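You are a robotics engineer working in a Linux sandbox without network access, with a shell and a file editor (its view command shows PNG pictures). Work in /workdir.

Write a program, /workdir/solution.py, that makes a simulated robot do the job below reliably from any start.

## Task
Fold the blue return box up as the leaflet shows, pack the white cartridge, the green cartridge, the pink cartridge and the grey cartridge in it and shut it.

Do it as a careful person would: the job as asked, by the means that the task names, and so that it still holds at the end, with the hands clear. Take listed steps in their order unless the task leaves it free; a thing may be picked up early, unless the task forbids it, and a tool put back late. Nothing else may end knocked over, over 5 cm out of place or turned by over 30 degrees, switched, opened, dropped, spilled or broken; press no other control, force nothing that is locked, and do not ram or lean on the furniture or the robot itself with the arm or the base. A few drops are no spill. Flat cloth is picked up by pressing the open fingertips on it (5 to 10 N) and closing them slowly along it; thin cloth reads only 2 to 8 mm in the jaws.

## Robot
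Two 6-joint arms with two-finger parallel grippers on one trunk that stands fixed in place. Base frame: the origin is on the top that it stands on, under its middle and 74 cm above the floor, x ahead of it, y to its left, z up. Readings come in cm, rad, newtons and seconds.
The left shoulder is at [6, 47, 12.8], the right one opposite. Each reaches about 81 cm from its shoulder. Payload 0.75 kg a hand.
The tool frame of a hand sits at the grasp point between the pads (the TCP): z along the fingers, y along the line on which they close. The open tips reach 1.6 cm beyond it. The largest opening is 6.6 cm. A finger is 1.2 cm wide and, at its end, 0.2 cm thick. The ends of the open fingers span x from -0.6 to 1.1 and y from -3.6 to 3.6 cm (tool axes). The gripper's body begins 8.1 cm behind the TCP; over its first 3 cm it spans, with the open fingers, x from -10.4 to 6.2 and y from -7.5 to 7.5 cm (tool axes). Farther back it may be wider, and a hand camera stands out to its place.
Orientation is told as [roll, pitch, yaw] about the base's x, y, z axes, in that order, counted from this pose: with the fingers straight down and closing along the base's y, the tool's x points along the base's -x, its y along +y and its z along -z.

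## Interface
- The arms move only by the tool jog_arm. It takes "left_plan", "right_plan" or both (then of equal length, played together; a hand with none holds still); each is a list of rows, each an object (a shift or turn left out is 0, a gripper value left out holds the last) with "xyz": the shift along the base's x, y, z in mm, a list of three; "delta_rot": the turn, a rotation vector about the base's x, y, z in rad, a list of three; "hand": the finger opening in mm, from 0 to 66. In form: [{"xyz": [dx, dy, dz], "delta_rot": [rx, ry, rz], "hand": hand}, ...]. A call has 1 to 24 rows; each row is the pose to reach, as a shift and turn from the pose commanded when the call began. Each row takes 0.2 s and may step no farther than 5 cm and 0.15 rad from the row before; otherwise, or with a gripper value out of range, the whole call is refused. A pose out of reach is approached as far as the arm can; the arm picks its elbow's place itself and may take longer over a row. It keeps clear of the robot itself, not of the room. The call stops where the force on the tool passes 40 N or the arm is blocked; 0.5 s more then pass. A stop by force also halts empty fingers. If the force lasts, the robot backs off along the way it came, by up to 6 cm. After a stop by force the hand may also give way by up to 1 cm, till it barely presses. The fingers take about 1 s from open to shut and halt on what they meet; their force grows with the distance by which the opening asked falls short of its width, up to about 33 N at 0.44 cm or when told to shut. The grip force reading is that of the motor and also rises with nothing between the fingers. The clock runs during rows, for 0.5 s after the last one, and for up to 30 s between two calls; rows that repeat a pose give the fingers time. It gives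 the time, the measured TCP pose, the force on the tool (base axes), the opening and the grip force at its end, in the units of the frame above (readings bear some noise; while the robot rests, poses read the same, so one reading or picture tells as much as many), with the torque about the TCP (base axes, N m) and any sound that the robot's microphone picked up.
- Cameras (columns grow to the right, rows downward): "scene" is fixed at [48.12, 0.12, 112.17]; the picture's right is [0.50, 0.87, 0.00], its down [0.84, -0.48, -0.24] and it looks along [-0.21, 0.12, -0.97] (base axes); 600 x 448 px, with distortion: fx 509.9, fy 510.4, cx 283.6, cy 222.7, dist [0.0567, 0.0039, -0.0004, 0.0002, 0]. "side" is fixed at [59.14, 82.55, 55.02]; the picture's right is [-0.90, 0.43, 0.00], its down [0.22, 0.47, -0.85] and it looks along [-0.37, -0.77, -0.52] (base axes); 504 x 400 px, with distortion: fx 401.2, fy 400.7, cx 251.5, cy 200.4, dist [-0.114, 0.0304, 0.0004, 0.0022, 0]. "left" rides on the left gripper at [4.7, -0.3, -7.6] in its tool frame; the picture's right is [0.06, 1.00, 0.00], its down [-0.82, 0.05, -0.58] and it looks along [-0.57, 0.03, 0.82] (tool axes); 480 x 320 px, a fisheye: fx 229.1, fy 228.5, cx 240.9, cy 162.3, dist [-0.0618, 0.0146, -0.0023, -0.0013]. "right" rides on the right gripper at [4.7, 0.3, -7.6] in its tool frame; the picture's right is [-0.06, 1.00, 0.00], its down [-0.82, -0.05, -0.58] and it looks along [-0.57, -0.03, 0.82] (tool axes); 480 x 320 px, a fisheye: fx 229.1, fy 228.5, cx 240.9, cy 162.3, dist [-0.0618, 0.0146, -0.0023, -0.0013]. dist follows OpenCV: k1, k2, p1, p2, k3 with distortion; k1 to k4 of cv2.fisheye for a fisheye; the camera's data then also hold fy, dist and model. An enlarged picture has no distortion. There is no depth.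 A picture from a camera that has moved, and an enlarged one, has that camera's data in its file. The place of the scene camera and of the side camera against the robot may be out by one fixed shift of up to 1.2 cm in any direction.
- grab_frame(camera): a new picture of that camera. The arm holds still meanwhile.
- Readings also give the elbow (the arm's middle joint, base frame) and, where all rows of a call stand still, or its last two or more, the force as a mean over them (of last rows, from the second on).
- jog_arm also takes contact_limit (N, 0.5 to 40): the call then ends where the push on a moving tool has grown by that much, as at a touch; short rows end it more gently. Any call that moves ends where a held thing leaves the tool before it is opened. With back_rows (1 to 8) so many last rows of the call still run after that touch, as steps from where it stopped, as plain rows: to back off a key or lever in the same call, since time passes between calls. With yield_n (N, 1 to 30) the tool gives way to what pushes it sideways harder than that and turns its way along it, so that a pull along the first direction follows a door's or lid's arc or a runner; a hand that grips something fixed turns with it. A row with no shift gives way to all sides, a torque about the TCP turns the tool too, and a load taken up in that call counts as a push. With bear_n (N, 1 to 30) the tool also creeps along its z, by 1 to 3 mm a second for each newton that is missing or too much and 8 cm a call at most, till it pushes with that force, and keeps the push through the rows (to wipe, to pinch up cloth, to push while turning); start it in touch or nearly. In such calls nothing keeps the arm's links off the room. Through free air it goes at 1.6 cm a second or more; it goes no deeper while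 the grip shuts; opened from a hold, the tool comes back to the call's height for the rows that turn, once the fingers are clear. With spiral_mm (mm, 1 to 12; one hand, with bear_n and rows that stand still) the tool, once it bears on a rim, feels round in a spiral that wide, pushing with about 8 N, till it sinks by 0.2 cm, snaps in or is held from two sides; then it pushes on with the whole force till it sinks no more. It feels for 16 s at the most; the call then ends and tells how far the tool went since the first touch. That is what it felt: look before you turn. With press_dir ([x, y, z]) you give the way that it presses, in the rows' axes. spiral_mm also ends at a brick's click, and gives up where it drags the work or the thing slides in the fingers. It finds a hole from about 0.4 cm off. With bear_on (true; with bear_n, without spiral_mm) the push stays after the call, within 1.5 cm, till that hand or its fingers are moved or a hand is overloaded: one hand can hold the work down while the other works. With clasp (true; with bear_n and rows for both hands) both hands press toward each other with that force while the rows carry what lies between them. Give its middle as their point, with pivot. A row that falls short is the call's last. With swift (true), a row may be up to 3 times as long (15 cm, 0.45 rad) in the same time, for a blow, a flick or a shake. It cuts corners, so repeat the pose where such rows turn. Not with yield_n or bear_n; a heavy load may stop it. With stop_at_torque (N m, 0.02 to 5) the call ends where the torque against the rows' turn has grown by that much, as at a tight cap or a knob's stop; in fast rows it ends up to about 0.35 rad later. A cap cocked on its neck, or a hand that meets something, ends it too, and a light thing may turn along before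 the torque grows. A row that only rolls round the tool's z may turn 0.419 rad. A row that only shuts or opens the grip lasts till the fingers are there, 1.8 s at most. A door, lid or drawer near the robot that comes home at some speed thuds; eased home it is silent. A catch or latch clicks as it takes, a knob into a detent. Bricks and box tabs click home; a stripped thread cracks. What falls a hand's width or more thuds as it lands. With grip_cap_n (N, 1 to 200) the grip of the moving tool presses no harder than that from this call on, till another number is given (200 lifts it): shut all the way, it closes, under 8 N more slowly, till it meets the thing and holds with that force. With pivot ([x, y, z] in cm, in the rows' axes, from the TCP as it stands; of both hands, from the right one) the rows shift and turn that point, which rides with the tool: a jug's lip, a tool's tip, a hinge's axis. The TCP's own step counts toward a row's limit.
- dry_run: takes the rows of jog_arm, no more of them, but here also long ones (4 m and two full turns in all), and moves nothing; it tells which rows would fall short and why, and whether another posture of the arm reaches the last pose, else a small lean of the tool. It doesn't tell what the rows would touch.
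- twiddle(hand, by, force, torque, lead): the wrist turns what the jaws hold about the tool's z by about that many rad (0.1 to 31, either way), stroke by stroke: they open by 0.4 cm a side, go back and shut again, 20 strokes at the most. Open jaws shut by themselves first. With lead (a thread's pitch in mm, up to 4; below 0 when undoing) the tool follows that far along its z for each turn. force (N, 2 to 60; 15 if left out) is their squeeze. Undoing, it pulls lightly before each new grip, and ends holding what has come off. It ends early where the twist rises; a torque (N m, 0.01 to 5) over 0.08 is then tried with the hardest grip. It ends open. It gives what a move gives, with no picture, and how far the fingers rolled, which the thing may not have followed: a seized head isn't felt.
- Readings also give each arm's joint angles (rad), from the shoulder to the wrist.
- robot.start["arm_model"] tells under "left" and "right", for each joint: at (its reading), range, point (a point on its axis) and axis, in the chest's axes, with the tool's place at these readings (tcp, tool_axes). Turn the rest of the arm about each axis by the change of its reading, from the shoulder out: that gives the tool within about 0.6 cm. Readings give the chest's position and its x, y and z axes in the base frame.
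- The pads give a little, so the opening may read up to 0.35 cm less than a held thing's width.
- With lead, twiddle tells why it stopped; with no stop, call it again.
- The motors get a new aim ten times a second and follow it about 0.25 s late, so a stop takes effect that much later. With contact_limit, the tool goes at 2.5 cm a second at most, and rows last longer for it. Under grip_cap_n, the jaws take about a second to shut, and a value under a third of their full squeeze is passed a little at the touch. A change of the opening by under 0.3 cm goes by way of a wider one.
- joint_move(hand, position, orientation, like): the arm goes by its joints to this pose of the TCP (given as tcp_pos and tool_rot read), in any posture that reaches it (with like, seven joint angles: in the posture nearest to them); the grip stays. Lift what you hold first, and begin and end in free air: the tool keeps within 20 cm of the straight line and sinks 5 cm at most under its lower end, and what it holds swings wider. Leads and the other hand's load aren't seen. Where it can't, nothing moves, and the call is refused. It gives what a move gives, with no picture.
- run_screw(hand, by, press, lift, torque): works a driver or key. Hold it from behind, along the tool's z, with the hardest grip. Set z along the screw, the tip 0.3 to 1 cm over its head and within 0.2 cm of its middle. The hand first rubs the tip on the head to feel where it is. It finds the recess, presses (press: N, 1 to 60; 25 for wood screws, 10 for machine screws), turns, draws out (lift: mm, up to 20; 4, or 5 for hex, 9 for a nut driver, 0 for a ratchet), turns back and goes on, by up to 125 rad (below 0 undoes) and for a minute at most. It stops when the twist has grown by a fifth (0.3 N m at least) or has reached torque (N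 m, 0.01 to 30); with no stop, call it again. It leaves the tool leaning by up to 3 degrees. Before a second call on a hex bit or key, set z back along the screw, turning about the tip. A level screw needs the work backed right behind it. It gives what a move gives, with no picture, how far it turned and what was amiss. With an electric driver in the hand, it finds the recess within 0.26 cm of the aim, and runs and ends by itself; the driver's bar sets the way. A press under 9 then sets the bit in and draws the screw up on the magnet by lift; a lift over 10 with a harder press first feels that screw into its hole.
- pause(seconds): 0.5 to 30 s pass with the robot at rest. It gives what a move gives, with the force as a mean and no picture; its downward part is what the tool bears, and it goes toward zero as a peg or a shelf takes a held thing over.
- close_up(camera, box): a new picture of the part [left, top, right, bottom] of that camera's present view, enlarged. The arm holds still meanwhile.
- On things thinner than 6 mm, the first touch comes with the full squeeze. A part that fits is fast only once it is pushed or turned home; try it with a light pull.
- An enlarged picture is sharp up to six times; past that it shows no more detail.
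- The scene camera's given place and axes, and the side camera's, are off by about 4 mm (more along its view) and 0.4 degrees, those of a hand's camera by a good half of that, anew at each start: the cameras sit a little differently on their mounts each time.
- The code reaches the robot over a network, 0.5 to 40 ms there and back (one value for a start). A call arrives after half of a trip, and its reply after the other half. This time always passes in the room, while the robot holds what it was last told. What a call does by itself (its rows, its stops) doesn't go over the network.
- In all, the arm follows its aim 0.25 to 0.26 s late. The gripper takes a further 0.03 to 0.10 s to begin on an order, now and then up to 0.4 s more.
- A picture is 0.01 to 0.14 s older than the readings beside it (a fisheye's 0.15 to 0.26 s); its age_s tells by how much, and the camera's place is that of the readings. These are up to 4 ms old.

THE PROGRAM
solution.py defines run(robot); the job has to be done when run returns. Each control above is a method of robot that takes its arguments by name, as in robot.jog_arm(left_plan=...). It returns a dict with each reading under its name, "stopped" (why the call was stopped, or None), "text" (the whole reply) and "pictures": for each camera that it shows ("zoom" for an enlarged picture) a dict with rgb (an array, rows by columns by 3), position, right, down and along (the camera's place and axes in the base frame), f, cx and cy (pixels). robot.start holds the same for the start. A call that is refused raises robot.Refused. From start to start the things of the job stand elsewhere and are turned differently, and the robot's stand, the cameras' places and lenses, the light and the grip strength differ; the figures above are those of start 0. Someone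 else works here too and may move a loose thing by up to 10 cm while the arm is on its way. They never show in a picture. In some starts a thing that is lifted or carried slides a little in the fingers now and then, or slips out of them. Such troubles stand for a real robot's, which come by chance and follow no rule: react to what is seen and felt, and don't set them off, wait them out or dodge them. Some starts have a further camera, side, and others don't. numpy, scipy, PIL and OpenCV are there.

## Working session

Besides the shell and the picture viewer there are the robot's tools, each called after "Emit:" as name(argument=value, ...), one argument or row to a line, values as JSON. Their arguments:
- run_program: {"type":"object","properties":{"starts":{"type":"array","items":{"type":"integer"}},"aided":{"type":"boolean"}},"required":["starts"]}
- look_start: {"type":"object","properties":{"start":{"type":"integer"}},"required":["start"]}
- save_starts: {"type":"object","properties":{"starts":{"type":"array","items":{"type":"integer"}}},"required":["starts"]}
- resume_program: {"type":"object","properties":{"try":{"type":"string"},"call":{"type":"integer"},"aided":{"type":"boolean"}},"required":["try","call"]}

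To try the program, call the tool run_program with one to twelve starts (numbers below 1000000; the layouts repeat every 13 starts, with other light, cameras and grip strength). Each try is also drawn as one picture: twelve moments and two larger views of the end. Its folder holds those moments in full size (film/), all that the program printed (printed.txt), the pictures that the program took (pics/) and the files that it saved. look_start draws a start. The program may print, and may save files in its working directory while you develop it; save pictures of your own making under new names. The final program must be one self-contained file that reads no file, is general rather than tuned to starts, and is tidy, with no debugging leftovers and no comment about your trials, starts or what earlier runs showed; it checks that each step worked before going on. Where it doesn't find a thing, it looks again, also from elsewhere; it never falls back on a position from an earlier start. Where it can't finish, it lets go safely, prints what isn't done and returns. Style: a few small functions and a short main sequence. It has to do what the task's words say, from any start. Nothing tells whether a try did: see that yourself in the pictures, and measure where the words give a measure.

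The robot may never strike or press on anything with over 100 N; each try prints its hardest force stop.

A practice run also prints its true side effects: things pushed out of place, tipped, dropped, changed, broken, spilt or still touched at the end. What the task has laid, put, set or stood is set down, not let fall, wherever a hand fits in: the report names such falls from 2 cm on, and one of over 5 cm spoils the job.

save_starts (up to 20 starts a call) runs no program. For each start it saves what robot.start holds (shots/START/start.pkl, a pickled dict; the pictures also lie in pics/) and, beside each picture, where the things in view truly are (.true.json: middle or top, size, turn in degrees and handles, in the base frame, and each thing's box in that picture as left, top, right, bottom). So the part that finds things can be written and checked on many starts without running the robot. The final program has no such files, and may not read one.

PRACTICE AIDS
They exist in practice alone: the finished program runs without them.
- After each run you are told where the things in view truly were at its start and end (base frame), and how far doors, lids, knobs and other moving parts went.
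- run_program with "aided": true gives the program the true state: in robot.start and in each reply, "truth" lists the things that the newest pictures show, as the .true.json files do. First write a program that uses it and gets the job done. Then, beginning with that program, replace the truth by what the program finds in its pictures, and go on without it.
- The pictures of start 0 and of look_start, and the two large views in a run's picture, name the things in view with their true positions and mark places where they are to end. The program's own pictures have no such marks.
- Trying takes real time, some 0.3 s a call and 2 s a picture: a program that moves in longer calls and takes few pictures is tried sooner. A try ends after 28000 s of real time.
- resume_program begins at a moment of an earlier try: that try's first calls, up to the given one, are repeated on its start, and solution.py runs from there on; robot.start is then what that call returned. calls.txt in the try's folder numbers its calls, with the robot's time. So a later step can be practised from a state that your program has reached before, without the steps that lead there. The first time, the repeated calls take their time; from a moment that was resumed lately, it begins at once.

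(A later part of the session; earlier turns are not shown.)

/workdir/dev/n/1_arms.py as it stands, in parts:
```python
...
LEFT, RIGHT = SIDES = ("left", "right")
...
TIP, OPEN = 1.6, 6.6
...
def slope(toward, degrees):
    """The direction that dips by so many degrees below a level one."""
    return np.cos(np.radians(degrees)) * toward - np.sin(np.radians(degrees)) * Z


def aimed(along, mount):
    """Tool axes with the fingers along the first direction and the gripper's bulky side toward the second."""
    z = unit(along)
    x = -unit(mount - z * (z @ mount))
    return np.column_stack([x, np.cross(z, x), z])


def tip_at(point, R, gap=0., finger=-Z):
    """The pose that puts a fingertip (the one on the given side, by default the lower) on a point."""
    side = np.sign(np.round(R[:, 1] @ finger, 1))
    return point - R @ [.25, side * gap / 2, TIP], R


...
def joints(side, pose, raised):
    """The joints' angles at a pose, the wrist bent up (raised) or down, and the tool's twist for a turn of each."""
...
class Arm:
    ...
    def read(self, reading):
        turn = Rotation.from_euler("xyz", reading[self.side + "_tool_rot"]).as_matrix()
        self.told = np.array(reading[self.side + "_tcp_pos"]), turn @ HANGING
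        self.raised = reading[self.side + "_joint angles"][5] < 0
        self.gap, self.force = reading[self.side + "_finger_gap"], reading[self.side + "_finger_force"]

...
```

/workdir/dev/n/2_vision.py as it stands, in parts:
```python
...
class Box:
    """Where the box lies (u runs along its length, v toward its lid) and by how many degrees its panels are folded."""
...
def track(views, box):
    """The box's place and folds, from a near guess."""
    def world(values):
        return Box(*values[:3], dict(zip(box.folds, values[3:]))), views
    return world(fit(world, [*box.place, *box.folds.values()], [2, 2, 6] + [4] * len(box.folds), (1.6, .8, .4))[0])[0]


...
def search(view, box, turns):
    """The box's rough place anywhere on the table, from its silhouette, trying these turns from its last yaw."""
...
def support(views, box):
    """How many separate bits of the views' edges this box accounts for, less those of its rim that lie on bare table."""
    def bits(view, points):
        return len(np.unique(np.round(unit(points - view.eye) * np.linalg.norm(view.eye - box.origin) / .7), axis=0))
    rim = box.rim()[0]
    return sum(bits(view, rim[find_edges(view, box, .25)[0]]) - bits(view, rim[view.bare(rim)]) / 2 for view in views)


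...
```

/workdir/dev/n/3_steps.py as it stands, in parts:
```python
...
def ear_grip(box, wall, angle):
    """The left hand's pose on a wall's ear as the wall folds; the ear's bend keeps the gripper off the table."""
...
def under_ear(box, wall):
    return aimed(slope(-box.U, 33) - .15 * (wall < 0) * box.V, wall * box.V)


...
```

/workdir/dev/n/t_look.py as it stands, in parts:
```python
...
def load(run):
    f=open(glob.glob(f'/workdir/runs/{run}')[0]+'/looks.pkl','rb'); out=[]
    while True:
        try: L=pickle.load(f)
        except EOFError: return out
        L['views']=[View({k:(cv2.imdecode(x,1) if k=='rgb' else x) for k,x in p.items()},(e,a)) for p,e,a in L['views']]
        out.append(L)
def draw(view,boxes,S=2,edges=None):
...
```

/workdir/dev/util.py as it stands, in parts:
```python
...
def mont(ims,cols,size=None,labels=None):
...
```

View /workdir/runs/087_start20/film.png

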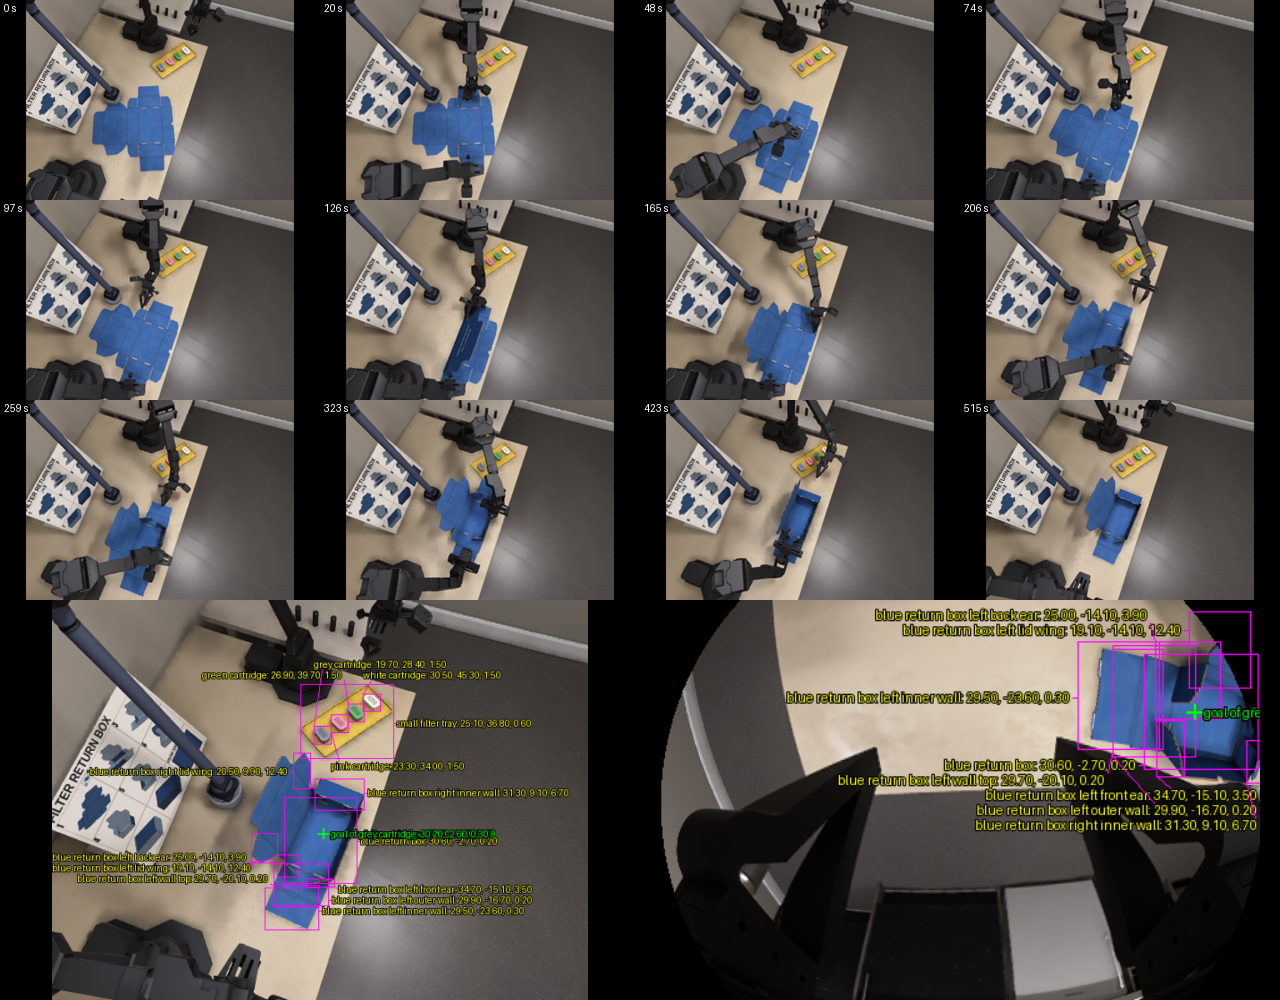

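```bash
cd /workdir; for s in 16 19; do echo "=== $s"; dev/n/lg.sh 087_start$s | grep -v ">> \(calib\|find\|get_\)" | cut -c1-210 | head -42; done; grep -h "out of reach" runs/087_start16/log.txt | head -3
```

```text
=== 16
1 >> square_up[] t 0
4 look [25.7 -6.2 62.8] 
11 bear 4 l tip [14.9 -0.2 0] F [2 1 12] gap 0.02
18 bear 4 r tip [-21.2 0.1 0.4] F [-1 1 7] gap 0.02
24 look [25.5 -16.9 88.5] MOVED 2.2
24 FAILED square_up the flat box did not slide to its place
24 >> square_up[] t 33
32 bear 4 l tip [14.9 0.1 0] F [2 0 10] gap 0.03
37 bear 4 r tip [-21 0 0.9] F [1 -1 6] gap 0.01
40 lag [0.1 -0.1 -1.3] l tip [13.5 -1.3 11] F [-1 1 -6] gap 6.62
43 look [27 -17.7 89.7] 
75 bear 6 r tip [-21 -0 0.6] F [0 1 12] gap 0.0
94 >> fold_walls[] t 120
94 >> fold_wall[1] t 120
94 >> pry_ear[1] t 120
106 bear 2 l tip [15.6 9.4 3.1] F [-0 8 6] gap 6.59
113 look l [26.9 -18.8 90.9] be+=18/17
120 grip 0.0 l tip [11.4 10.6 0.8] F [-5 13 8] gap 0.18
124 grip 3 l tip [11.7 6.9 3.7] F [3 -5 -4] gap 2.96
128 look l [26.8 -18.5 90.9] be+=0/3 B=67 L=1
128 >> fold_wall[-1] t 169
128 >> pry_ear[-1] t 169
140 bear 2 l tip [15.7 -9.3 3] F [-6 8 9] gap 6.52
142 lag [0.7 -1 -0.4] l tip [15.7 -10.6 2.2] F [-3 16 6] gap 1.26
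147 look l [27.3 -18.9 89.2] fe+=19/19
155 grip 0.0 l tip [11.2 -11 0.7] F [8 -9 -3] gap 0.2
156 ! left hand out of reach, approached as far as the arm can: row 3 (row 3: the arm can't take that pose from this posture; short by 0.5 cm and 0.035 rad)
156 lag [-0.5 -6.8 -0.5] l tip [11.2 -10.6 1.5] F [7 -11 -9] gap 0.21
157 bear 18 l tip [10.8 -11.5 1.7] F [-10 13 24] gap 0.2
158 lag [0.2 0.9 -0.6] l tip [12.1 -5.7 2.8] F [-2 -6 -6] gap 0.21
159 lag [0.7 -0 -0.7] l tip [12.6 -6.7 2.7] F [2 -1 -4] gap 3.0
159 grip 3 l tip [12.6 -6.7 2.7] F [2 -1 -4] gap 3.0
163 look l [26.7 -18.2 90.9] L=2 fe+=0/20 F=47
163 FAILED fold_wall the front wall does not stand
163 >> fold_wall[-1] t 216
163 >> pry_ear[-1] t 216
172 bear 2 l tip [15.8 -9.6 3] F [-0 3 7] gap 6.57
175 ! stopped in row 5 (left hand): the held thing left the tool
180 look l [27.2 -18.4 89.4] fe+=20/20
183 lag [0.6 -0.8 -0.2] l tip [11.6 -11.9 2.2] F [-7 17 5] gap 3.96
185 grip 0.0 l tip [11.7 -11.4 0.7] F [10 -7 -7] gap 0.0
186 grip 3 l tip [11.4 -11 1.4] F [5 -4 -4] gap 2.98
=== 19
1 >> square_up[] t 0
4 look [25.9 -2.1 98.2] 
11 bear 4 l tip [15 0 -0.1] F [1 -2 7] gap 0.01
18 bear 4 r tip [-21.2 -0.1 0.2] F [1 2 6] gap 0.01
21 lag [0.1 0 -1] l tip [-1.8 -1.8 11] F [-0 1 -8] gap 6.57
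22 lag [-0.5 0.8 -0.9] r tip [-37.4 5.5 12.1] F [3 1 -7] gap 6.6
24 look [27.3 -17.6 88] 
24 FAILED square_up the flat box did not slide to its place
24 >> square_up[] t 33
32 bear 4 l tip [15 0 -0.3] F [0 -1 10] gap 0.0
38 bear 4 r tip [-21.2 0.1 0.7] F [1 1 6] gap 0.0
41 lag [-0.4 1 -0.8] l tip [13.8 1.6 11.2] F [-1 0 -7] gap 6.53
44 look [27.1 -18.5 90] 
73 bear 6 r tip [-21.1 0.1 0.6] F [-1 -1 11] gap 0.0
92 >> fold_walls[] t 119
92 >> fold_wall[1] t 119
92 >> pry_ear[1] t 119
101 bear 2 l tip [15.7 9.3 3] F [-2 8 8] gap 6.53
108 look l [27.1 -19.4 91] be+=18/17
113 grip 0.0 l tip [11.3 10.5 0.8] F [-3 10 6] gap 0.16
117 grip 3 l tip [11.5 6.7 3.9] F [2 -1 -1] gap 3.0
121 look l [26.9 -19.1 91.4] be+=0/3 B=69 L=-0
121 >> fold_wall[-1] t 165
121 >> pry_ear[-1] t 165
131 bear 2 l tip [15.9 -9.7 3.1] F [-7 9 7] gap 6.56
133 lag [0.7 -1 -0.2] l tip [15.6 -11 2.5] F [-1 15 5] gap 1.26
138 look l [27.4 -19.4 89.9] fe+=20/18
146 grip 0.0 l tip [11.4 -11 1.1] F [6 -8 -0] gap 0.21
147 ! left hand out of reach, approached as far as the arm can: row 5 (row 5: joint 4 at its end (1 is at the shoulder); short by 0.6 cm and 0.087 rad)
147 lag [-0.4 -6.7 0.3] l tip [11.3 -10.6 2.4] F [17 -12 -5] gap 0.19
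148 bear 18 l tip [11.2 -11.4 2.1] F [9 20 19] gap 0.31
149 lag [0.2 0.9 -0.5] l tip [12.1 -5.7 2.9] F [-2 -2 -7] gap 0.19
150 grip 3 l tip [12.5 -6.3 2.7] F [-1 -1 -5] gap 2.98
154 look l [26.6 -19 91.8] L=2 fe+=0/18 F=48
154 FAILED fold_wall the front wall does not stand
154 >> fold_wall[-1] t 211
154 >> pry_ear[-1] t 211
164 bear 2 l tip [15.6 -9.5 3.2] F [-4 7 8] gap 6.54
166 ! stopped in row 6 (left hand): the held thing left the tool
171 look l [26.9 -19 91.2] fe+=19/18
172 lag [-0.3 0.1 1.1] l tip [17 -11.1 3.7] F [-8 10 5] gap 4.02
177 grip 0.0 l tip [12 -11.4 0.6] F [6 -3 -4] gap 0.03
156   ! left hand out of reach, approached as far as the arm can: row 3 (row 3: the arm can't take that pose from this posture; short by 0.5 cm and 0.035 rad)
213   ! left hand out of reach, approached as far as the arm can: row 2 (row 2: the arm can't take that pose from this posture; short by 0.6 cm and 0.035 rad)
```

```bash
cd /workdir; for s in 13 21 15 24; do echo "=== $s"; dev/n/lg.sh 087_start$s | sed -n '/>> fold_wings/,$p' | grep -v ">> \(hold_\|drag\|release\|leave_w\|fold_wing\[\|press_end\)" | grep -v "grip 4.0\|grip 3 " | cut -c1-150; done
```

```text
=== 13
608 >> fold_wings[] t 836
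620 grip 0.0 l tip [2.9 -6.5 3.3] F [-6 11 0] gap 0.19
621 look [26.9 -1.8 144.3] 
624 look [29.8 -1.5 93] SUP 78.0
625 bear 14 l tip [2.7 -6.7 3.3] F [-6 8 16] gap 0.2
625 >> pinch_wing['right'] t 859
626 look [29.9 -1.6 92.3] B=88/91 L=3
639 grip 0.0 r tip [-7.3 6.8 16.7] F [2 4 -7] gap 0.53
643 look r [29.9 -1.7 91.5] w-=95/96
649 look [29.9 -1 89.6] 
660 grip 0.0 r tip [-2.6 -6.6 3] F [12 13 0] gap 0.21
664 look [28.2 -3.7 89.2] 
665 bear 14 r tip [-2.5 -6.7 3] F [3 3 19] gap 0.22
665 >> pinch_wing['left'] t 916
666 look [28.2 -3.7 89.3] L=2
680 grip 0.0 l tip [7.2 6.9 16.9] F [5 -3 -8] gap 0.63
683 >> shut[] t 949
683 >> tuck_in[] t 949
697 lag [-0.1 0.8 -0.6] l tip [7.2 -0.1 12.2] F [-12 5 7] gap 0.59
698 lag [-0.1 0.8 -0.7] l tip [7.2 -0.5 11.6] F [-12 3 9] gap 0.6
699 lag [-0.1 0.8 -0.7] l tip [7.2 -0.7 11.1] F [-13 8 6] gap 0.6
700 lag [-0.2 1.1 -0.8] l tip [7.1 -1.6 8.7] F [-12 6 8] gap 0.6
702 >> leave_lid[] t 984
704 look [26.5 -3.8 85.3] err [0.1 -0.3 0.3] L=76/76 w+=170/172 T=100/101
716 bear 7 r tip [-9.4 -3.7 6.7] F [0 -1 10] gap 0.0
717 lag [0.1 0.5 -1.2] l tip [14.8 -2.4 7.6] F [9 -7 -6] gap 1.96
718 lag [0.1 0.2 -1.3] l tip [19.7 -2.7 12.6] F [10 -5 -4] gap 1.96
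724 look lr [26.5 -3.6 84.9] L=77 w+=92/103
724 >> press_lid[] t 1009
735 bear 8 r tip [-0 -4 6.4] F [1 -2 12] gap 0.0
741 look rl [26.5 -3.5 85] L=90 T=90
742 lag [0.1 0.4 -0.9] l tip [20 -2 11.9] F [2 1 4] gap 1.96
743 lag [0.1 0.4 -1] l tip [20 -2 11.8] F [-2 0 -1] gap 4.48
743 grip 4.46 l tip [20 -2 11.8] F [-2 0 -1] gap 4.48
744 lag [-0 0.4 -1.2] l tip [26.2 -3.2 17.4] F [-2 -2 -8] gap 4.48
747 lag [0.3 0.1 1] r tip [-14.8 -3.7 18.9] F [1 -0 -4] gap 2.47
747 grip 2.5 r tip [-14.8 -3.7 18.9] F [1 -0 -4] gap 2.47
=== 21
684 >> fold_wings[] t 957
693 look l [26.7 -1.5 145] err [-0.5 -0.5 -0]
696 grip 0.0 l tip [2.9 -6.9 3.1] F [-3 8 1] gap 0.17
700 look [29.9 -1.4 93.5] SUP 61.0
701 bear 14 l tip [2.8 -6.7 3.1] F [-6 8 18] gap 0.18
701 >> pinch_wing['right'] t 980
702 look [30 -1.5 92.4] B=89/91
709 look r [30.2 -1.5 91.6] err [0.3 -0 -0.4]
715 grip 0.0 r tip [-7.3 6.7 16.8] F [3 3 -2] gap 0.51
719 look r [30.1 -1.6 92.3] w-=95/95
725 look [29.9 -0.7 90.4] 
736 grip 0.0 r tip [-2.3 -6.4 3.2] F [12 13 1] gap 0.19
740 look [27.9 -3.8 90.6] SUP 80.0
741 bear 14 r tip [-2.1 -6.9 3.2] F [2 1 18] gap 0.2
741 >> pinch_wing['left'] t 1036
742 look [28 -3.7 90.7] B=88/89
759 grip 0.0 l tip [7.2 7.1 16.7] F [2 4 4] gap 0.58
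762 >> shut[] t 1067
762 >> tuck_in[] t 1067
775 lag [-0.1 1.1 -0.4] l tip [7.2 0.3 12.5] F [-14 5 7] gap 0.58
775 lag [-0.6 -0.6 0.8] r tip [6 -4.1 10.8] F [4 -0 5] gap 0.02
776 lag [-0.1 1.2 -0.4] l tip [7.2 -0.1 11.9] F [-13 6 8] gap 0.58
777 lag [-0.2 1.1 -0.5] l tip [7.1 -0.5 11.4] F [-12 5 8] gap 0.58
778 lag [-0.2 1.3 -0.4] l tip [7.1 -1.4 9] F [-15 5 9] gap 0.57
780 >> leave_lid[] t 1102
782 look [26 -2.6 86.4] err [-0.2 0.6 0.4] MOVED 2.4 L=76/76 w+=170/172 T=100/101
790 look r [26.1 -3.3 86.4] 
797 bear 7 r tip [-9.2 -3.6 6.6] F [-0 -3 11] gap 0.02
798 lag [0.1 0.6 -0.9] l tip [14.8 -2.3 7.9] F [10 -7 -6] gap 1.99
805 look lr [25.9 -3.5 86.4] L=75 w+=92/103
805 >> press_lid[] t 1130
807 look [25.9 -3.1 86.2] err [-0.1 0.4 0.2]
811 look r [25.9 -3.8 86.4] 
813 bear 8 r tip [0.1 -4.1 6.4] F [1 -2 12] gap 0.02
819 look rl [26 -3.5 86.4] L=89 T=90
821 grip 4.49 l tip [20.1 -1.5 12.5] F [11 -4 -4] gap 4.46
825 grip 2.52 r tip [-15.2 -4 18.4] F [-4 -1 -5] gap 2.5
=== 15
616 >> fold_wings[] t 856
626 look l [26.5 -1.4 143.9] err [-0.4 -0.5 -0.1]
629 grip 0.0 l tip [3.1 -6.7 3.3] F [-0 4 4] gap 0.18
633 look [29.3 -1.3 92.7] 
634 bear 14 l tip [2.8 -6.8 3.2] F [-1 2 16] gap 0.2
634 >> pinch_wing['right'] t 879
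635 look [29.5 -1.4 91.5] B=89/91 L=-1
647 grip 0.0 r tip [-7.2 7.1 16.8] F [9 6 -6] gap 0.54
651 look r [29.6 -1.5 91.3] w-=95/94
657 look [29.4 -0.9 90.3] 
668 grip 0.0 r tip [-2.6 -6.4 3] F [3 2 0] gap 0.2
672 look [28.1 -3.7 89.8] 
673 bear 14 r tip [-2.3 -6.7 3] F [3 4 19] gap 0.2
673 >> pinch_wing['left'] t 934
674 look [28.2 -3.6 90.1] B=87/89 L=0
689 grip 0.0 l tip [7.3 7.4 16.9] F [-4 8 0] gap 0.54
692 lag [-0.1 -0.2 -1.1] r tip [-16.6 -9.9 12.9] F [11 9 -0] gap 3.98
692 >> shut[] t 963
692 >> tuck_in[] t 963
709 lag [-1 -0.5 -0.9] r tip [5.6 -5.8 7.3] F [-14 -20 -8] gap 0.0
711 >> leave_lid[] t 999
713 look [28.1 -2.8 86] err [1.4 0.6 -0] SUP 42.0 L=77/75 w+=170/172 T=100/-13
718 look r [28.2 -3.5 86] err [1.4 -0 -0] SUP 82.5
724 bear 7 r tip [-9.4 -3.8 6.7] F [-1 -2 11] gap 0.0
725 lag [0 0.3 -1.1] l tip [14.7 -2.4 7.7] F [10 -7 -7] gap 1.99
732 look lr [26.9 -3.5 85.5] L=45 w+=92/103
732 FAILED leave_lid the tuck flap has not gone in
732 FAILED shut the tuck flap has not gone in
734 grip 4.49 l tip [20.1 -3.1 12.5] F [-3 1 4] gap 4.5
738 grip 2.5 r tip [-18.3 -4.8 12.6] F [-1 1 -1] gap 2.51
=== 24
667 >> fold_wings[] t 936
675 look l [26.9 -0 144] err [-0.4 0.2 0]
678 grip 0.0 l tip [3 -6.7 3] F [-4 11 0] gap 0.21
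679 look [26.9 0.2 143.4] err [-0.4 0.6 -0.6] SUP 39.0
682 look [29.2 -2 93.5] SUP 55.5
685 look [28.8 -1.4 90.7] SUP 53.5
686 bear 14 l tip [3.5 -6.7 2.9] F [2 -4 17] gap 0.22
686 >> pinch_wing['right'] t 962
687 look [28.9 -1.3 90.4] B=96/90 L=-18
702 grip 0.0 r tip [-7.2 7.9 16.5] F [-2 -6 3] gap 0.56
706 look r [29 -1.3 89] w-=93/95
712 look [28.8 -0.6 88] 
723 grip 0.0 r tip [-2.5 -6.6 3.1] F [6 8 1] gap 0.18
724 look [28.7 -0.6 88.2] err [-0.3 0.2 0.2]
727 look [28 -3.6 88.7] err [-0.4 0.2 -0.3]
728 bear 14 r tip [-2.2 -7.1 3.1] F [1 3 18] gap 0.23
728 >> pinch_wing['left'] t 1021
729 look [28.2 -3.6 89] err [-0.3 0.1 0] L=-19
731 look [28.2 -3.6 89.1] err [-0.3 0.1 0.1]
744 grip 0.0 l tip [7.3 8.3 16.4] F [7 -9 -1] gap 0.58
747 >> shut[] t 1051
747 >> tuck_in[] t 1051
764 lag [-0.2 0.9 0.6] l tip [7.1 -2.6 10] F [-11 7 16] gap 0.54
764 lag [-1 -0.8 -0.8] r tip [5.7 -6.7 7.4] F [-12 -18 -6] gap 0.0
766 >> leave_lid[] t 1087
768 look [27.3 -4.3 85.4] err [-0.4 -0.9 0.4] SUP 22.0 L=68/75 w+=170/172 T=100/-16
776 look r [27.4 -3.3 84.7] err [-0.4 0.1 -0.3]
783 bear 7 r tip [-9.3 -3.9 6.6] F [-1 -3 12] gap 0.0
784 lag [0 0.6 -1] l tip [14.7 -3.2 7.8] F [9 -6 -7] gap 2.02
791 look lr [27.5 -3.4 84.4] err [-0.3 0.1 0.4] L=43 w+=92/103
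791 FAILED leave_lid the tuck flap has not gone in
791 FAILED shut the tuck flap has not gone in
793 grip 4.52 l tip [20 -2.2 12.4] F [4 -1 -1] gap 4.53
797 grip 2.5 r tip [-18.7 -3.2 12.7] F [-2 -1 -1] gap 2.48
```

```bash
cd /workdir/dev/n; cat > t_ear.py <<'E'
import glob,numpy as np,pickle
exec(''.join(open(f).read() for f in sorted(glob.glob('/workdir/dev/n/[123]_*.py'))))
np.set_printoptions(precision=2, suppress=True, linewidth=200)
if __name__=='__main__':
  S=pickle.load(open('/workdir/shots/0/start.pkl','rb')); print([(j['range']) for j in S['arm_model']['left']['joints']] if 'joints' in S['arm_model']['left'] else S['arm_model']['left'])
  for place in [(27.3,-18.9,89.2),(26.7,-19.1,89.6),(27.5,-14,90)]:
    b=Box(*place)
    for wall in (-1,1):
        print(place,wall)
        Q=np.array([joints(LEFT,ear_grip(b,wall,a),True)[0] for a in range(0,156,10)])
        print(Q[:,3:].T)
        print('under', joints(LEFT,tip_at(b(18,wall*9.4,3),under_ear(b,wall),OPEN),True)[0], joints(LEFT,tip_at(b(15,wall*9.4,0),under_ear(b,wall),OPEN),True)[0])
E
python3 t_ear.py
```

```text
{'at': [0.20403, -0.2426, 0.0, 1.53554, -0.00035, 1.85651, 0.20385], 'range': [[-3.05433, 3.05433], [-1.81514, 1.22173], [0.0, 0.0], [0.03491, 3.10669], [-3.05433, 3.05433], [-1.8326, 2.19911], [-3.05433, 3.05433]], 'point': [[6.0, 47.0, -4.8], [6.0, 47.0, 0.0], [6.0, 47.0, 0.0], [4.61, 47.29, 30.56], [23.44, 43.39, 36.04], [32.86, 41.45, 38.78], [32.78, 41.47, 28.31]], 'axis': [[0.0, 0.0, -1.0], [0.2025, 0.9793, 0.0], [0.0, 0.0, 0.0], [0.2025, 0.9793, 0.0], [-0.9417, 0.1948, -0.2742], [0.2024, 0.9793, 0.0003], [0.0077, -0.0019, 1.0]], 'slides': [False, False, False, False, False, False, False], 'tcp': [32.71, 41.48, 18.81], 'tool_axes': [[-1.0, -0.0008, 0.0069], [-0.0008, 1.0, 0.0019], [-0.0069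, 0.0019, -1.0]]}
(27.3, -18.9, 89.2) -1
[[-1.78 -1.09  0.    0.35  0.32  0.06 -0.32 -0.63 -0.93 -1.01 -1.02 -1.04 -1.07 -1.1  -1.11 -1.08]
 [-0.25 -0.14 -0.19 -0.35 -0.35 -0.41 -0.51 -0.56 -0.57 -0.66 -0.67 -0.67 -0.64 -0.6  -0.52 -0.43]
 [ 2.95  2.17  0.97  0.53  0.44  0.54  0.71  0.78  0.83  0.67  0.48  0.3   0.14 -0.01 -0.17 -0.36]]
under [ 0.85  0.49  1.77 -1.49 -0.47  2.63] [ 0.89  0.61  1.67 -1.41 -0.44  2.57]
(27.3, -18.9, 89.2) 1
[[-1.31 -1.55 -1.64 -1.68 -1.71 -1.6  -1.37 -1.18 -1.04 -0.86 -0.84 -0.84 -0.87 -0.96 -1.11 -1.31]
 [-0.31 -0.45 -0.61 -0.76 -0.81 -0.83 -0.81 -0.78 -0.71 -0.72 -0.72 -0.7  -0.67 -0.63 -0.6  -0.59]
 [-0.49 -0.16  0.04  0.17  0.33  0.36  0.32  0.34  0.43  0.5   0.67  0.86  1.09  1.36  1.67  2.03]]
under [ 1.2   0.27  2.15 -0.95 -0.4  -0.88] [ 1.23  0.42  2.04 -0.82 -0.41 -0.99]
(26.7, -19.1, 89.6) -1
[[-1.74 -0.96  0.11  0.41  0.38  0.12 -0.27 -0.59 -0.89 -0.97 -0.98 -1.   -1.03 -1.06 -1.06 -1.03]
 [-0.24 -0.13 -0.2  -0.36 -0.36 -0.42 -0.51 -0.56 -0.56 -0.65 -0.67 -0.66 -0.63 -0.58 -0.51 -0.42]
 [ 2.93  2.05  0.88  0.49  0.39  0.49  0.67  0.74  0.8   0.64  0.45  0.28  0.12 -0.04 -0.2  -0.39]]
under [ 0.86  0.48  1.79 -1.45 -0.45  2.6 ] [ 0.91  0.6   1.69 -1.36 -0.42  2.54]
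(26.7, -19.1, 89.6) 1
[[-1.27 -1.53 -1.62 -1.66 -1.69 -1.58 -1.35 -1.15 -1.   -0.82 -0.8  -0.8  -0.83 -0.92 -1.07 -1.27]
 [-0.29 -0.43 -0.59 -0.74 -0.79 -0.81 -0.79 -0.76 -0.7  -0.71 -0.71 -0.69 -0.66 -0.62 -0.58 -0.58]
 [-0.5  -0.16  0.03  0.17  0.32  0.35  0.3   0.32  0.41  0.48  0.65  0.84  1.07  1.33  1.65  2.02]]
under [ 1.23  0.27  2.15 -0.89 -0.38 -0.91] [ 1.26  0.42  2.04 -0.77 -0.39 -1.02]
(27.5, -14, 90) -1
[[-1.44 -0.8  -0.13  0.19  0.17 -0.03 -0.35 -0.63 -0.9  -0.99 -0.99 -1.01 -1.04 -1.05 -1.04 -1.  ]
 [-0.29 -0.23 -0.29 -0.44 -0.45 -0.51 -0.61 -0.66 -0.65 -0.74 -0.76 -0.75 -0.72 -0.67 -0.6  -0.51]
 [ 2.57  1.83  1.08  0.67  0.57  0.6   0.7   0.73  0.74  0.58  0.39  0.21  0.04 -0.12 -0.3  -0.5 ]]
under [ 0.77  0.4   1.94 -1.41 -0.53  2.48] [ 0.82  0.52  1.86 -1.29 -0.5   2.39]
(27.5, -14, 90) 1
[[-1.09 -1.39 -1.54 -1.61 -1.65 -1.55 -1.33 -1.14 -1.   -0.84 -0.82 -0.82 -0.85 -0.92 -1.05 -1.23]
 [-0.35 -0.48 -0.63 -0.78 -0.83 -0.86 -0.86 -0.84 -0.78 -0.8  -0.8  -0.79 -0.75 -0.7  -0.66 -0.65]
 [-0.74 -0.36 -0.12  0.04  0.19  0.23  0.2   0.23  0.33  0.42  0.59  0.78  1.    1.26  1.56  1.9 ]]
under [ 1.15  0.17  2.32 -0.89 -0.46 -0.98] [ 1.19  0.32  2.23 -0.74 -0.48 -1.1 ]
```

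```bash
cd /workdir/dev/n; cat > t_ear2.py <<'E'
exec(open('t_ear.py').read().split("if __name__")[0])
def eg(box, wall, angle, s0, b0, b1, a0=30):
    bend = np.radians(np.interp(angle, [0, 45, 90, 175], [b0, b1, 5, -36]))
    skew = np.radians(np.interp(angle, [a0, 80], [s0, 21]))
    up, inner = slope(wall * box.V, -angle), slope(wall * box.V, -angle - 90)
    ear = np.cos(bend) * box.U + np.sin(bend) * inner
    return box(10.47, wall * 6.65, .15) + 4.1 * up + 2.8 * ear, aimed(-np.cos(skew) * ear - np.sin(skew) * up, up)
def low(pose):
    p,R=pose
    return min((p+R@[x,y,z])[2] for x in(-10.4,6.2) for y in(-7.5,7.5) for z in(-8.1,-11))
b=Box(27.3,-18.9,89.5)
for s0,b0,b1 in [(-14,40,42),(-7,40,42),(0,40,42),(7,40,42),(-25,40,42),(-35,40,42),(-14,36,42),(-25,36,42)]:
    A=range(0,91,10)
    Q=np.array([joints(LEFT,eg(b,-1,a,s0,b0,b1),True)[0] for a in A]); print(s0,b0,b1); print(np.vstack([Q[:,3:].T,[low(eg(b,-1,a,s0,b0,b1)) for a in A]]))
E
python3 t_ear2.py
```

```text
-14 40 42
[[-1.76 -1.05  0.04  0.37  0.34  0.08 -0.3  -0.62 -0.92 -1.  ]
 [-0.25 -0.13 -0.19 -0.35 -0.36 -0.41 -0.51 -0.56 -0.56 -0.65]
 [ 2.94  2.13  0.94  0.52  0.42  0.52  0.69  0.77  0.82  0.66]
 [ 0.29 -0.29 -0.87 -1.43 -0.94 -0.96 -1.16 -0.68  0.58  1.36]]
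-7 40 42
[[-1.92 -1.72 -1.05 -0.02  0.11 -0.08 -0.41 -0.67 -0.92 -1.  ]
 [-0.41 -0.26 -0.15 -0.2  -0.22 -0.31 -0.45 -0.53 -0.56 -0.65]
 [ 3.07  2.77  2.    0.87  0.63  0.67  0.79  0.82  0.82  0.66]
 [ 0.89  0.44 -0.02 -0.48 -0.13 -0.32 -0.73 -0.45  0.58  1.36]]
0 40 42
[[-2.   -1.95 -1.77 -1.11 -0.58 -0.38 -0.55 -0.73 -0.92 -1.  ]
 [-0.58 -0.43 -0.27 -0.14 -0.12 -0.23 -0.39 -0.51 -0.56 -0.65]
 [ 3.14  2.97  2.69  1.93  1.29  0.95  0.92  0.87  0.82  0.66]
 [ 1.41  1.13  0.81  0.46  0.69  0.32 -0.28 -0.22  0.58  1.36]]
7 40 42
[[-2.05 -2.06 -2.03 -1.89 -1.74 -0.92 -0.73 -0.79 -0.92 -1.  ]
 [-0.75 -0.6  -0.43 -0.26 -0.15 -0.17 -0.35 -0.48 -0.56 -0.65]
 [-3.1   3.07  2.92  2.69  2.43  1.47  1.09  0.93  0.82  0.66]
 [ 0.56  1.75  1.59  1.37  1.5   0.96  0.16  0.01  0.58  1.36]]
-25 40 42
[[-0.06  0.52  0.6   0.61  0.5   0.24 -0.17 -0.55 -0.92 -1.  ]
 [-0.08 -0.24 -0.42 -0.61 -0.57 -0.57 -0.61 -0.61 -0.56 -0.65]
 [ 1.29  0.62  0.45  0.34  0.3   0.4   0.58  0.7   0.82  0.66]
 [-0.76 -1.52 -2.24 -2.9  -2.21 -1.94 -1.84 -1.03  0.58  1.36]]
-35 40 42
[[ 0.95  0.84  0.78  0.74  0.59  0.33 -0.08 -0.49 -0.92 -1.  ]
 [-0.27 -0.46 -0.64 -0.83 -0.76 -0.72 -0.7  -0.65 -0.56 -0.65]
 [ 0.33  0.35  0.32  0.28  0.26  0.34  0.51  0.65  0.82  0.66]
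 [-1.82 -2.69 -3.49 -4.18 -3.31 -2.81 -2.44 -1.35  0.58  1.36]]
-14 36 42
[[-1.36 -0.8  -0.09  0.29  0.31  0.08 -0.3  -0.62 -0.92 -1.  ]
 [-0.29 -0.21 -0.25 -0.37 -0.36 -0.41 -0.51 -0.56 -0.56 -0.65]
 [ 2.55  1.89  1.08  0.6   0.45  0.52  0.69  0.77  0.82  0.66]
 [-0.53 -0.93 -1.3  -1.66 -1.02 -0.96 -1.16 -0.68  0.58  1.36]]
-25 36 42
[[-0.19  0.3   0.48  0.56  0.48  0.24 -0.17 -0.55 -0.92 -1.  ]
 [-0.18 -0.3  -0.45 -0.62 -0.58 -0.57 -0.61 -0.61 -0.56 -0.65]
 [ 1.43  0.85  0.57  0.4   0.32  0.4   0.58  0.7   0.82  0.66]
 [-1.5  -2.09 -2.63 -3.11 -2.28 -1.94 -1.84 -1.03  0.58  1.36]]
```

```bash
cd /workdir/dev/n; time ALL=1 python3 t_meas.py 087_start13 087_start15 087_start20 087_start21 087_start22 087_start24 | cut -c1-200
```

```text
087_start13: 93 looks, least support 118.0
087_start15 713 leave_lid[] sup 99.0 est/true {} old/new {} [ 1.4  0.6 -0. ]
087_start15 718 leave_lid[] sup 124.0 est/true {} old/new {} [ 1.4 -0.  -0. ]
087_start15: 92 looks, least support 99.0
087_start20 210 hold_front['left', 1] sup 192.0 est/true {} old/new {} [ 0.8  0.3 -0. ]
087_start20 357 look_at_flap['left'] sup 276.0 est/true {('top', 1): (90, 53)} old/new {} [-0.2 -0.1  0.3]
087_start20: 47 looks, least support 146.0
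087_start21 315 look_at_flap['left'] sup 197.5 est/true {} old/new {} [ 0.3 -3.6  0.9]
087_start21 317 lift_end['left'] sup 132.0 est/true {} old/new {} [ 0.3 -2.   0.7]
087_start21 325 lift_end['left'] sup 184.0 est/true {} old/new {} [ 0.3 -1.6  0.7]
087_start21 394 look_at_flap['left'] sup 237.0 est/true {('top', 1): (43, 76)} old/new {} [ 0.2 -0.9 -0.1]
087_start21: 103 looks, least support 102.0
087_start22 248 lie_across_ears[] sup 111.5 est/true {} old/new {} [-0.1 -0.8  0.3]
087_start22: 47 looks, least support 111.5
087_start24 209 hold_front['left', 1] sup 181.0 est/true {} old/new {} [ 0.8 -0.   0.5]
087_start24 248 lie_across_ears[] sup 78.5 est/true {} old/new {} [ 0.1  2.7 -3.8]
087_start24 253 crease_ears['left'] sup 130.5 est/true {} old/new {} [-0.1  2.3  0. ]
087_start24 490 roll_end['right'] sup 64.0 est/true {} old/new {} [-0.  -2.9  0.3]
087_start24 497 roll_end['right'] sup 147.0 est/true {} old/new {} [ 0.1 -1.7  0.5]
087_start24 729 pinch_wing['left'] sup 119.0 est/true {'back': (96, 89)} old/new {} [-0.3  0.1  0. ]
087_start24 768 leave_lid[] sup 89.0 est/true {} old/new {} [-0.4 -0.9  0.4]
087_start24: 98 looks, least support 64.0
real	3m52.526s
user	6m44.273s
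sys	0m2.281s
```

```bash
cd /workdir/dev/n; cat > t_l2.py <<'E'
import sys; A=sys.argv[1:]; sys.argv=['x']
exec(open('/workdir/dev/n/t_look.py').read().split("if __name__")[0])
ims=[];names=[]
for a in A:
    run,n=a.split(':')
    for L in load(run):
        if L['n']==int(n):
            place,folds=L['truth']
            T=Box(*(place+L['off'] if place is not None else L['after'][0]),L['after'][1]|folds)
            for v in L['views']: ims.append(draw(v,[(Box(*L['after'][0],L['after'][1]),(0,255,0)),(T,(0,0,255))])); names.append(a)
cv2.imwrite('/workdir/view/a.png',mont(ims,2,640,names))
E
python3 t_l2.py 087_start21:315 087_start24:248 087_start24:490
```

```text
(no output)
```

View /workdir/view/a.png

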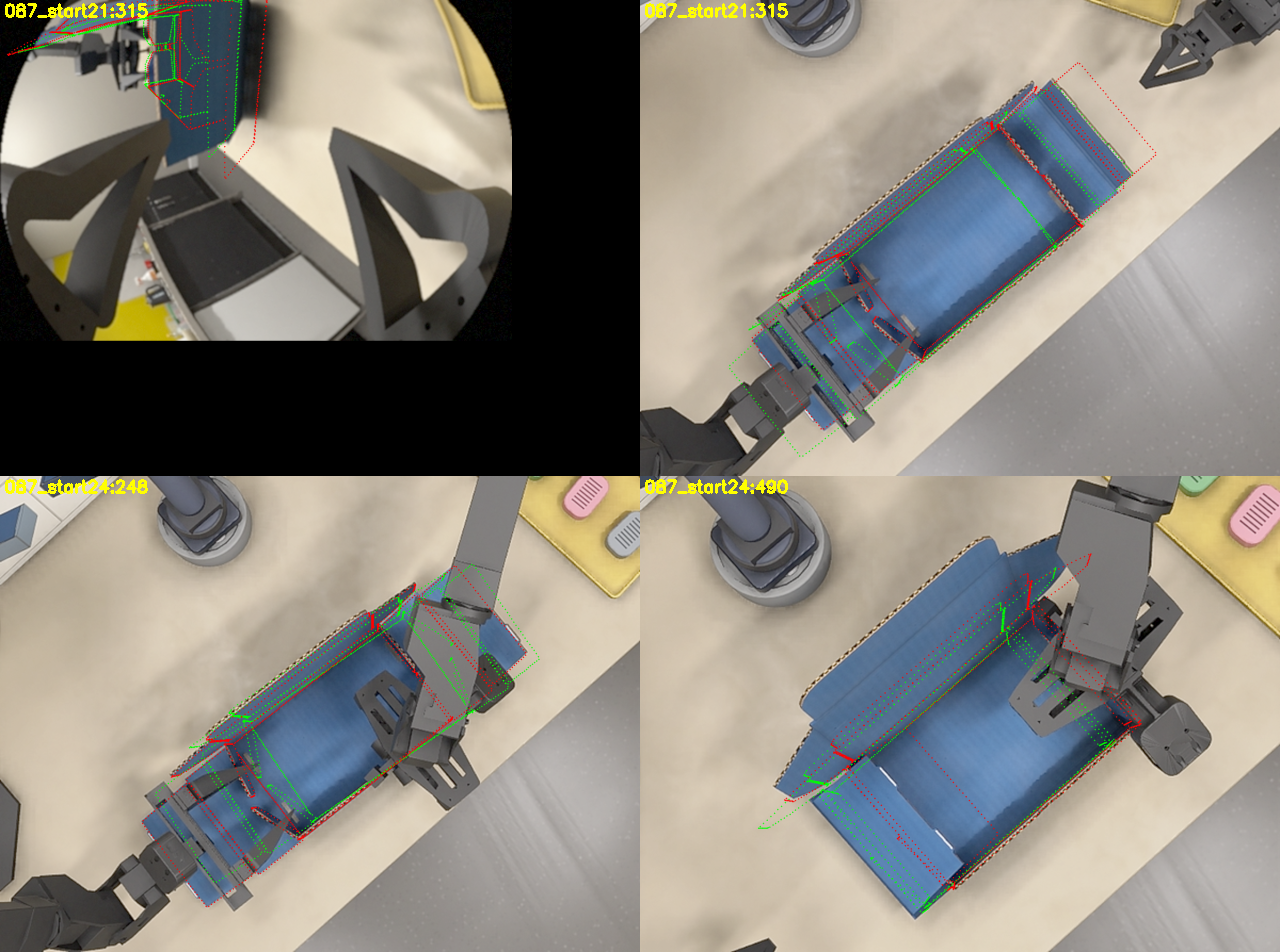

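```bash
cd /workdir/dev/n; cat > t_m2.py <<'E'
import sys; A=sys.argv[1:]; sys.argv=['x']
exec(open('/workdir/dev/n/t_look.py').read().split("if __name__")[0])
import time
def refined(views,box,unsure):
    for choices in unsure:
        box = max(map(box.folded, choices), key=lambda box: support(views, box))
    return track(views, box)
cache={}
for a in A:
    run,n=a.split(':')
    if run not in cache: cache[run]=load(run)
    for L in cache[run]:
        if L['n']==int(n):
            place,folds=L['truth']; V=L['views']; E=Box(*L['before'][0],L['before'][1]); un=L['unsure']
            print(a,L['step'],'expected off',(E.place-place-L['off']).round(1), 'true sup',support(V,track(V,Box(*place+L['off'],E.folds|folds))))
            t0=time.time()
            rough=search(V[-1],E,range(-32,33,4))
            for nm,b in (('stay',E),('track',track(V,E)),('rough',track(V,rough))):
                r=refined(V,b,un) if un or nm=='stay' else b
                print('   ',nm,(b.place-place-L['off']).round(1),'->',(r.place-place-L['off']).round(1),support(V,r),round(time.time()-t0,1))
E
python3 t_m2.py 087_start21:315 087_start21:394 087_start24:248 087_start24:490 087_start22:248 087_start20:210 087_start24:209 087_start15:713 087_start24:768 087_start13:316 087_start24:306
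```

```text
087_start21:315 look_at_flap['left'] expected off [-0.1  0.4  0.8] true sup 187.0
    stay [-0.1  0.4  0.8] -> [0.1 0.  0.6] 268.0 3.1
    track [0.4 0.  0.6] -> [0.1 0.  0.6] 294.0 5.8
    rough [ 0.2 -4.3  0.9] -> [ 0.3 -3.6  0.9] 197.5 8.5
087_start21:394 look_at_flap['left'] expected off [ 0.1 -0.1  0.2] true sup 197.5
    stay [ 0.1 -0.1  0.2] -> [ 0.2 -0.2 -0.1] 244.0 3.7
    track [ 0.2 -0.1 -0.3] -> [ 0.2 -0.3 -0. ] 248.0 6.9
    rough [ 0.  -2.1 -0.2] -> [ 0.2 -0.9 -0.1] 237.0 9.9
087_start24:248 lie_across_ears[] expected off [-0.1  0.1  0. ] true sup 16.0
    stay [-0.1  0.1  0. ] -> [-0.5  0.   0. ] 126.0 0.7
    track [-0.8 -0.1  1.9] -> [-0.5  0.   0. ] 129.0 1.0
    rough [  1.6   1.2 -11.2] -> [ 0.1  2.7 -3.8] 78.5 1.3
087_start24:490 roll_end['right'] expected off [0.1 0.  0.6] true sup 106.0
    stay [0.1 0.  0.6] -> [ 0.   1.1 -0.7] 44.0 0.7
    track [ 0.   1.1 -0.7] -> [ 0.   1.1 -0.7] 44.0 0.7
    rough [-0.  -2.9  0.3] -> [-0.  -2.9  0.3] 64.0 0.7
087_start22:248 lie_across_ears[] expected off [ 0.   0.2 -0.1] true sup 18.5
    stay [ 0.   0.2 -0.1] -> [0. 0. 0.] 168.0 0.7
    track [-0.2 -0.  -0.8] -> [0. 0. 0.] 172.0 1.0
    rough [ 0.5 -2.9 -2. ] -> [-0.1 -0.8  0.3] 111.5 1.4
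087_start20:210 hold_front['left', 1] expected off [ 0.2 -0.1  0.3] true sup 223.0
    stay [ 0.2 -0.1  0.3] -> [ 0.8  0.3 -0. ] 192.0 0.5
    track [ 0.8  0.3 -0. ] -> [ 0.8  0.3 -0. ] 192.0 0.5
    rough [ 0.8  0.3 -0. ] -> [ 0.8  0.3 -0. ] 192.0 0.5
087_start24:209 hold_front['left', 1] expected off [ 0.1 -0.1  1.1] true sup 217.0
    stay [ 0.1 -0.1  1.1] -> [ 0.8 -0.   0.5] 181.0 0.5
    track [ 0.8 -0.   0.5] -> [ 0.8 -0.   0.5] 181.0 0.5
    rough [0.9 0.  0.6] -> [0.9 0.  0.6] 184.0 0.5
087_start15:713 leave_lid[] expected off [ 1.4 -0.1  4.2] true sup 119.0
    stay [ 1.4 -0.1  4.2] -> [ 1.4  0.6 -0. ] 99.0 0.7
    track [ 1.4  0.6 -0. ] -> [ 1.4  0.6 -0. ] 99.0 0.7
    rough [ 1.4  0.6 -0. ] -> [ 1.4  0.6 -0. ] 98.0 0.8
087_start24:768 leave_lid[] expected off [ 0.5 -0.1  4.2] true sup 115.0
    stay [ 0.5 -0.1  4.2] -> [-0.4 -0.9  0.4] 89.0 0.8
    track [-0.4 -0.9  0.4] -> [-0.4 -0.9  0.4] 89.0 0.8
    rough [ 3.6 -1.3  0.1] -> [ 3.6 -1.3  0.1] 77.0 0.8
087_start13:316 look_at_flap['left'] expected off [-0.6  2.7  0.4] true sup 293.0
    stay [-0.6  2.7  0.4] -> [0.  0.3 0.3] 275.0 5.0
    track [0.1 1.2 0.3] -> [0.  0.1 0.3] 297.0 8.4
    rough [0.  0.1 0.3] -> [0.  0.1 0.3] 286.0 12.3
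087_start24:306 look_at_flap['left'] expected off [-0.8  3.7  2.9] true sup 338.5
    stay [-0.8  3.7  2.9] -> [0.6 4.  1.2] 141.5 4.5
    track [0.3 1.2 1.3] -> [-0.   0.2  0.4] 329.0 7.5
    rough [-0.   0.1  0.4] -> [-0.1  0.1  0.4] 316.0 10.5
```

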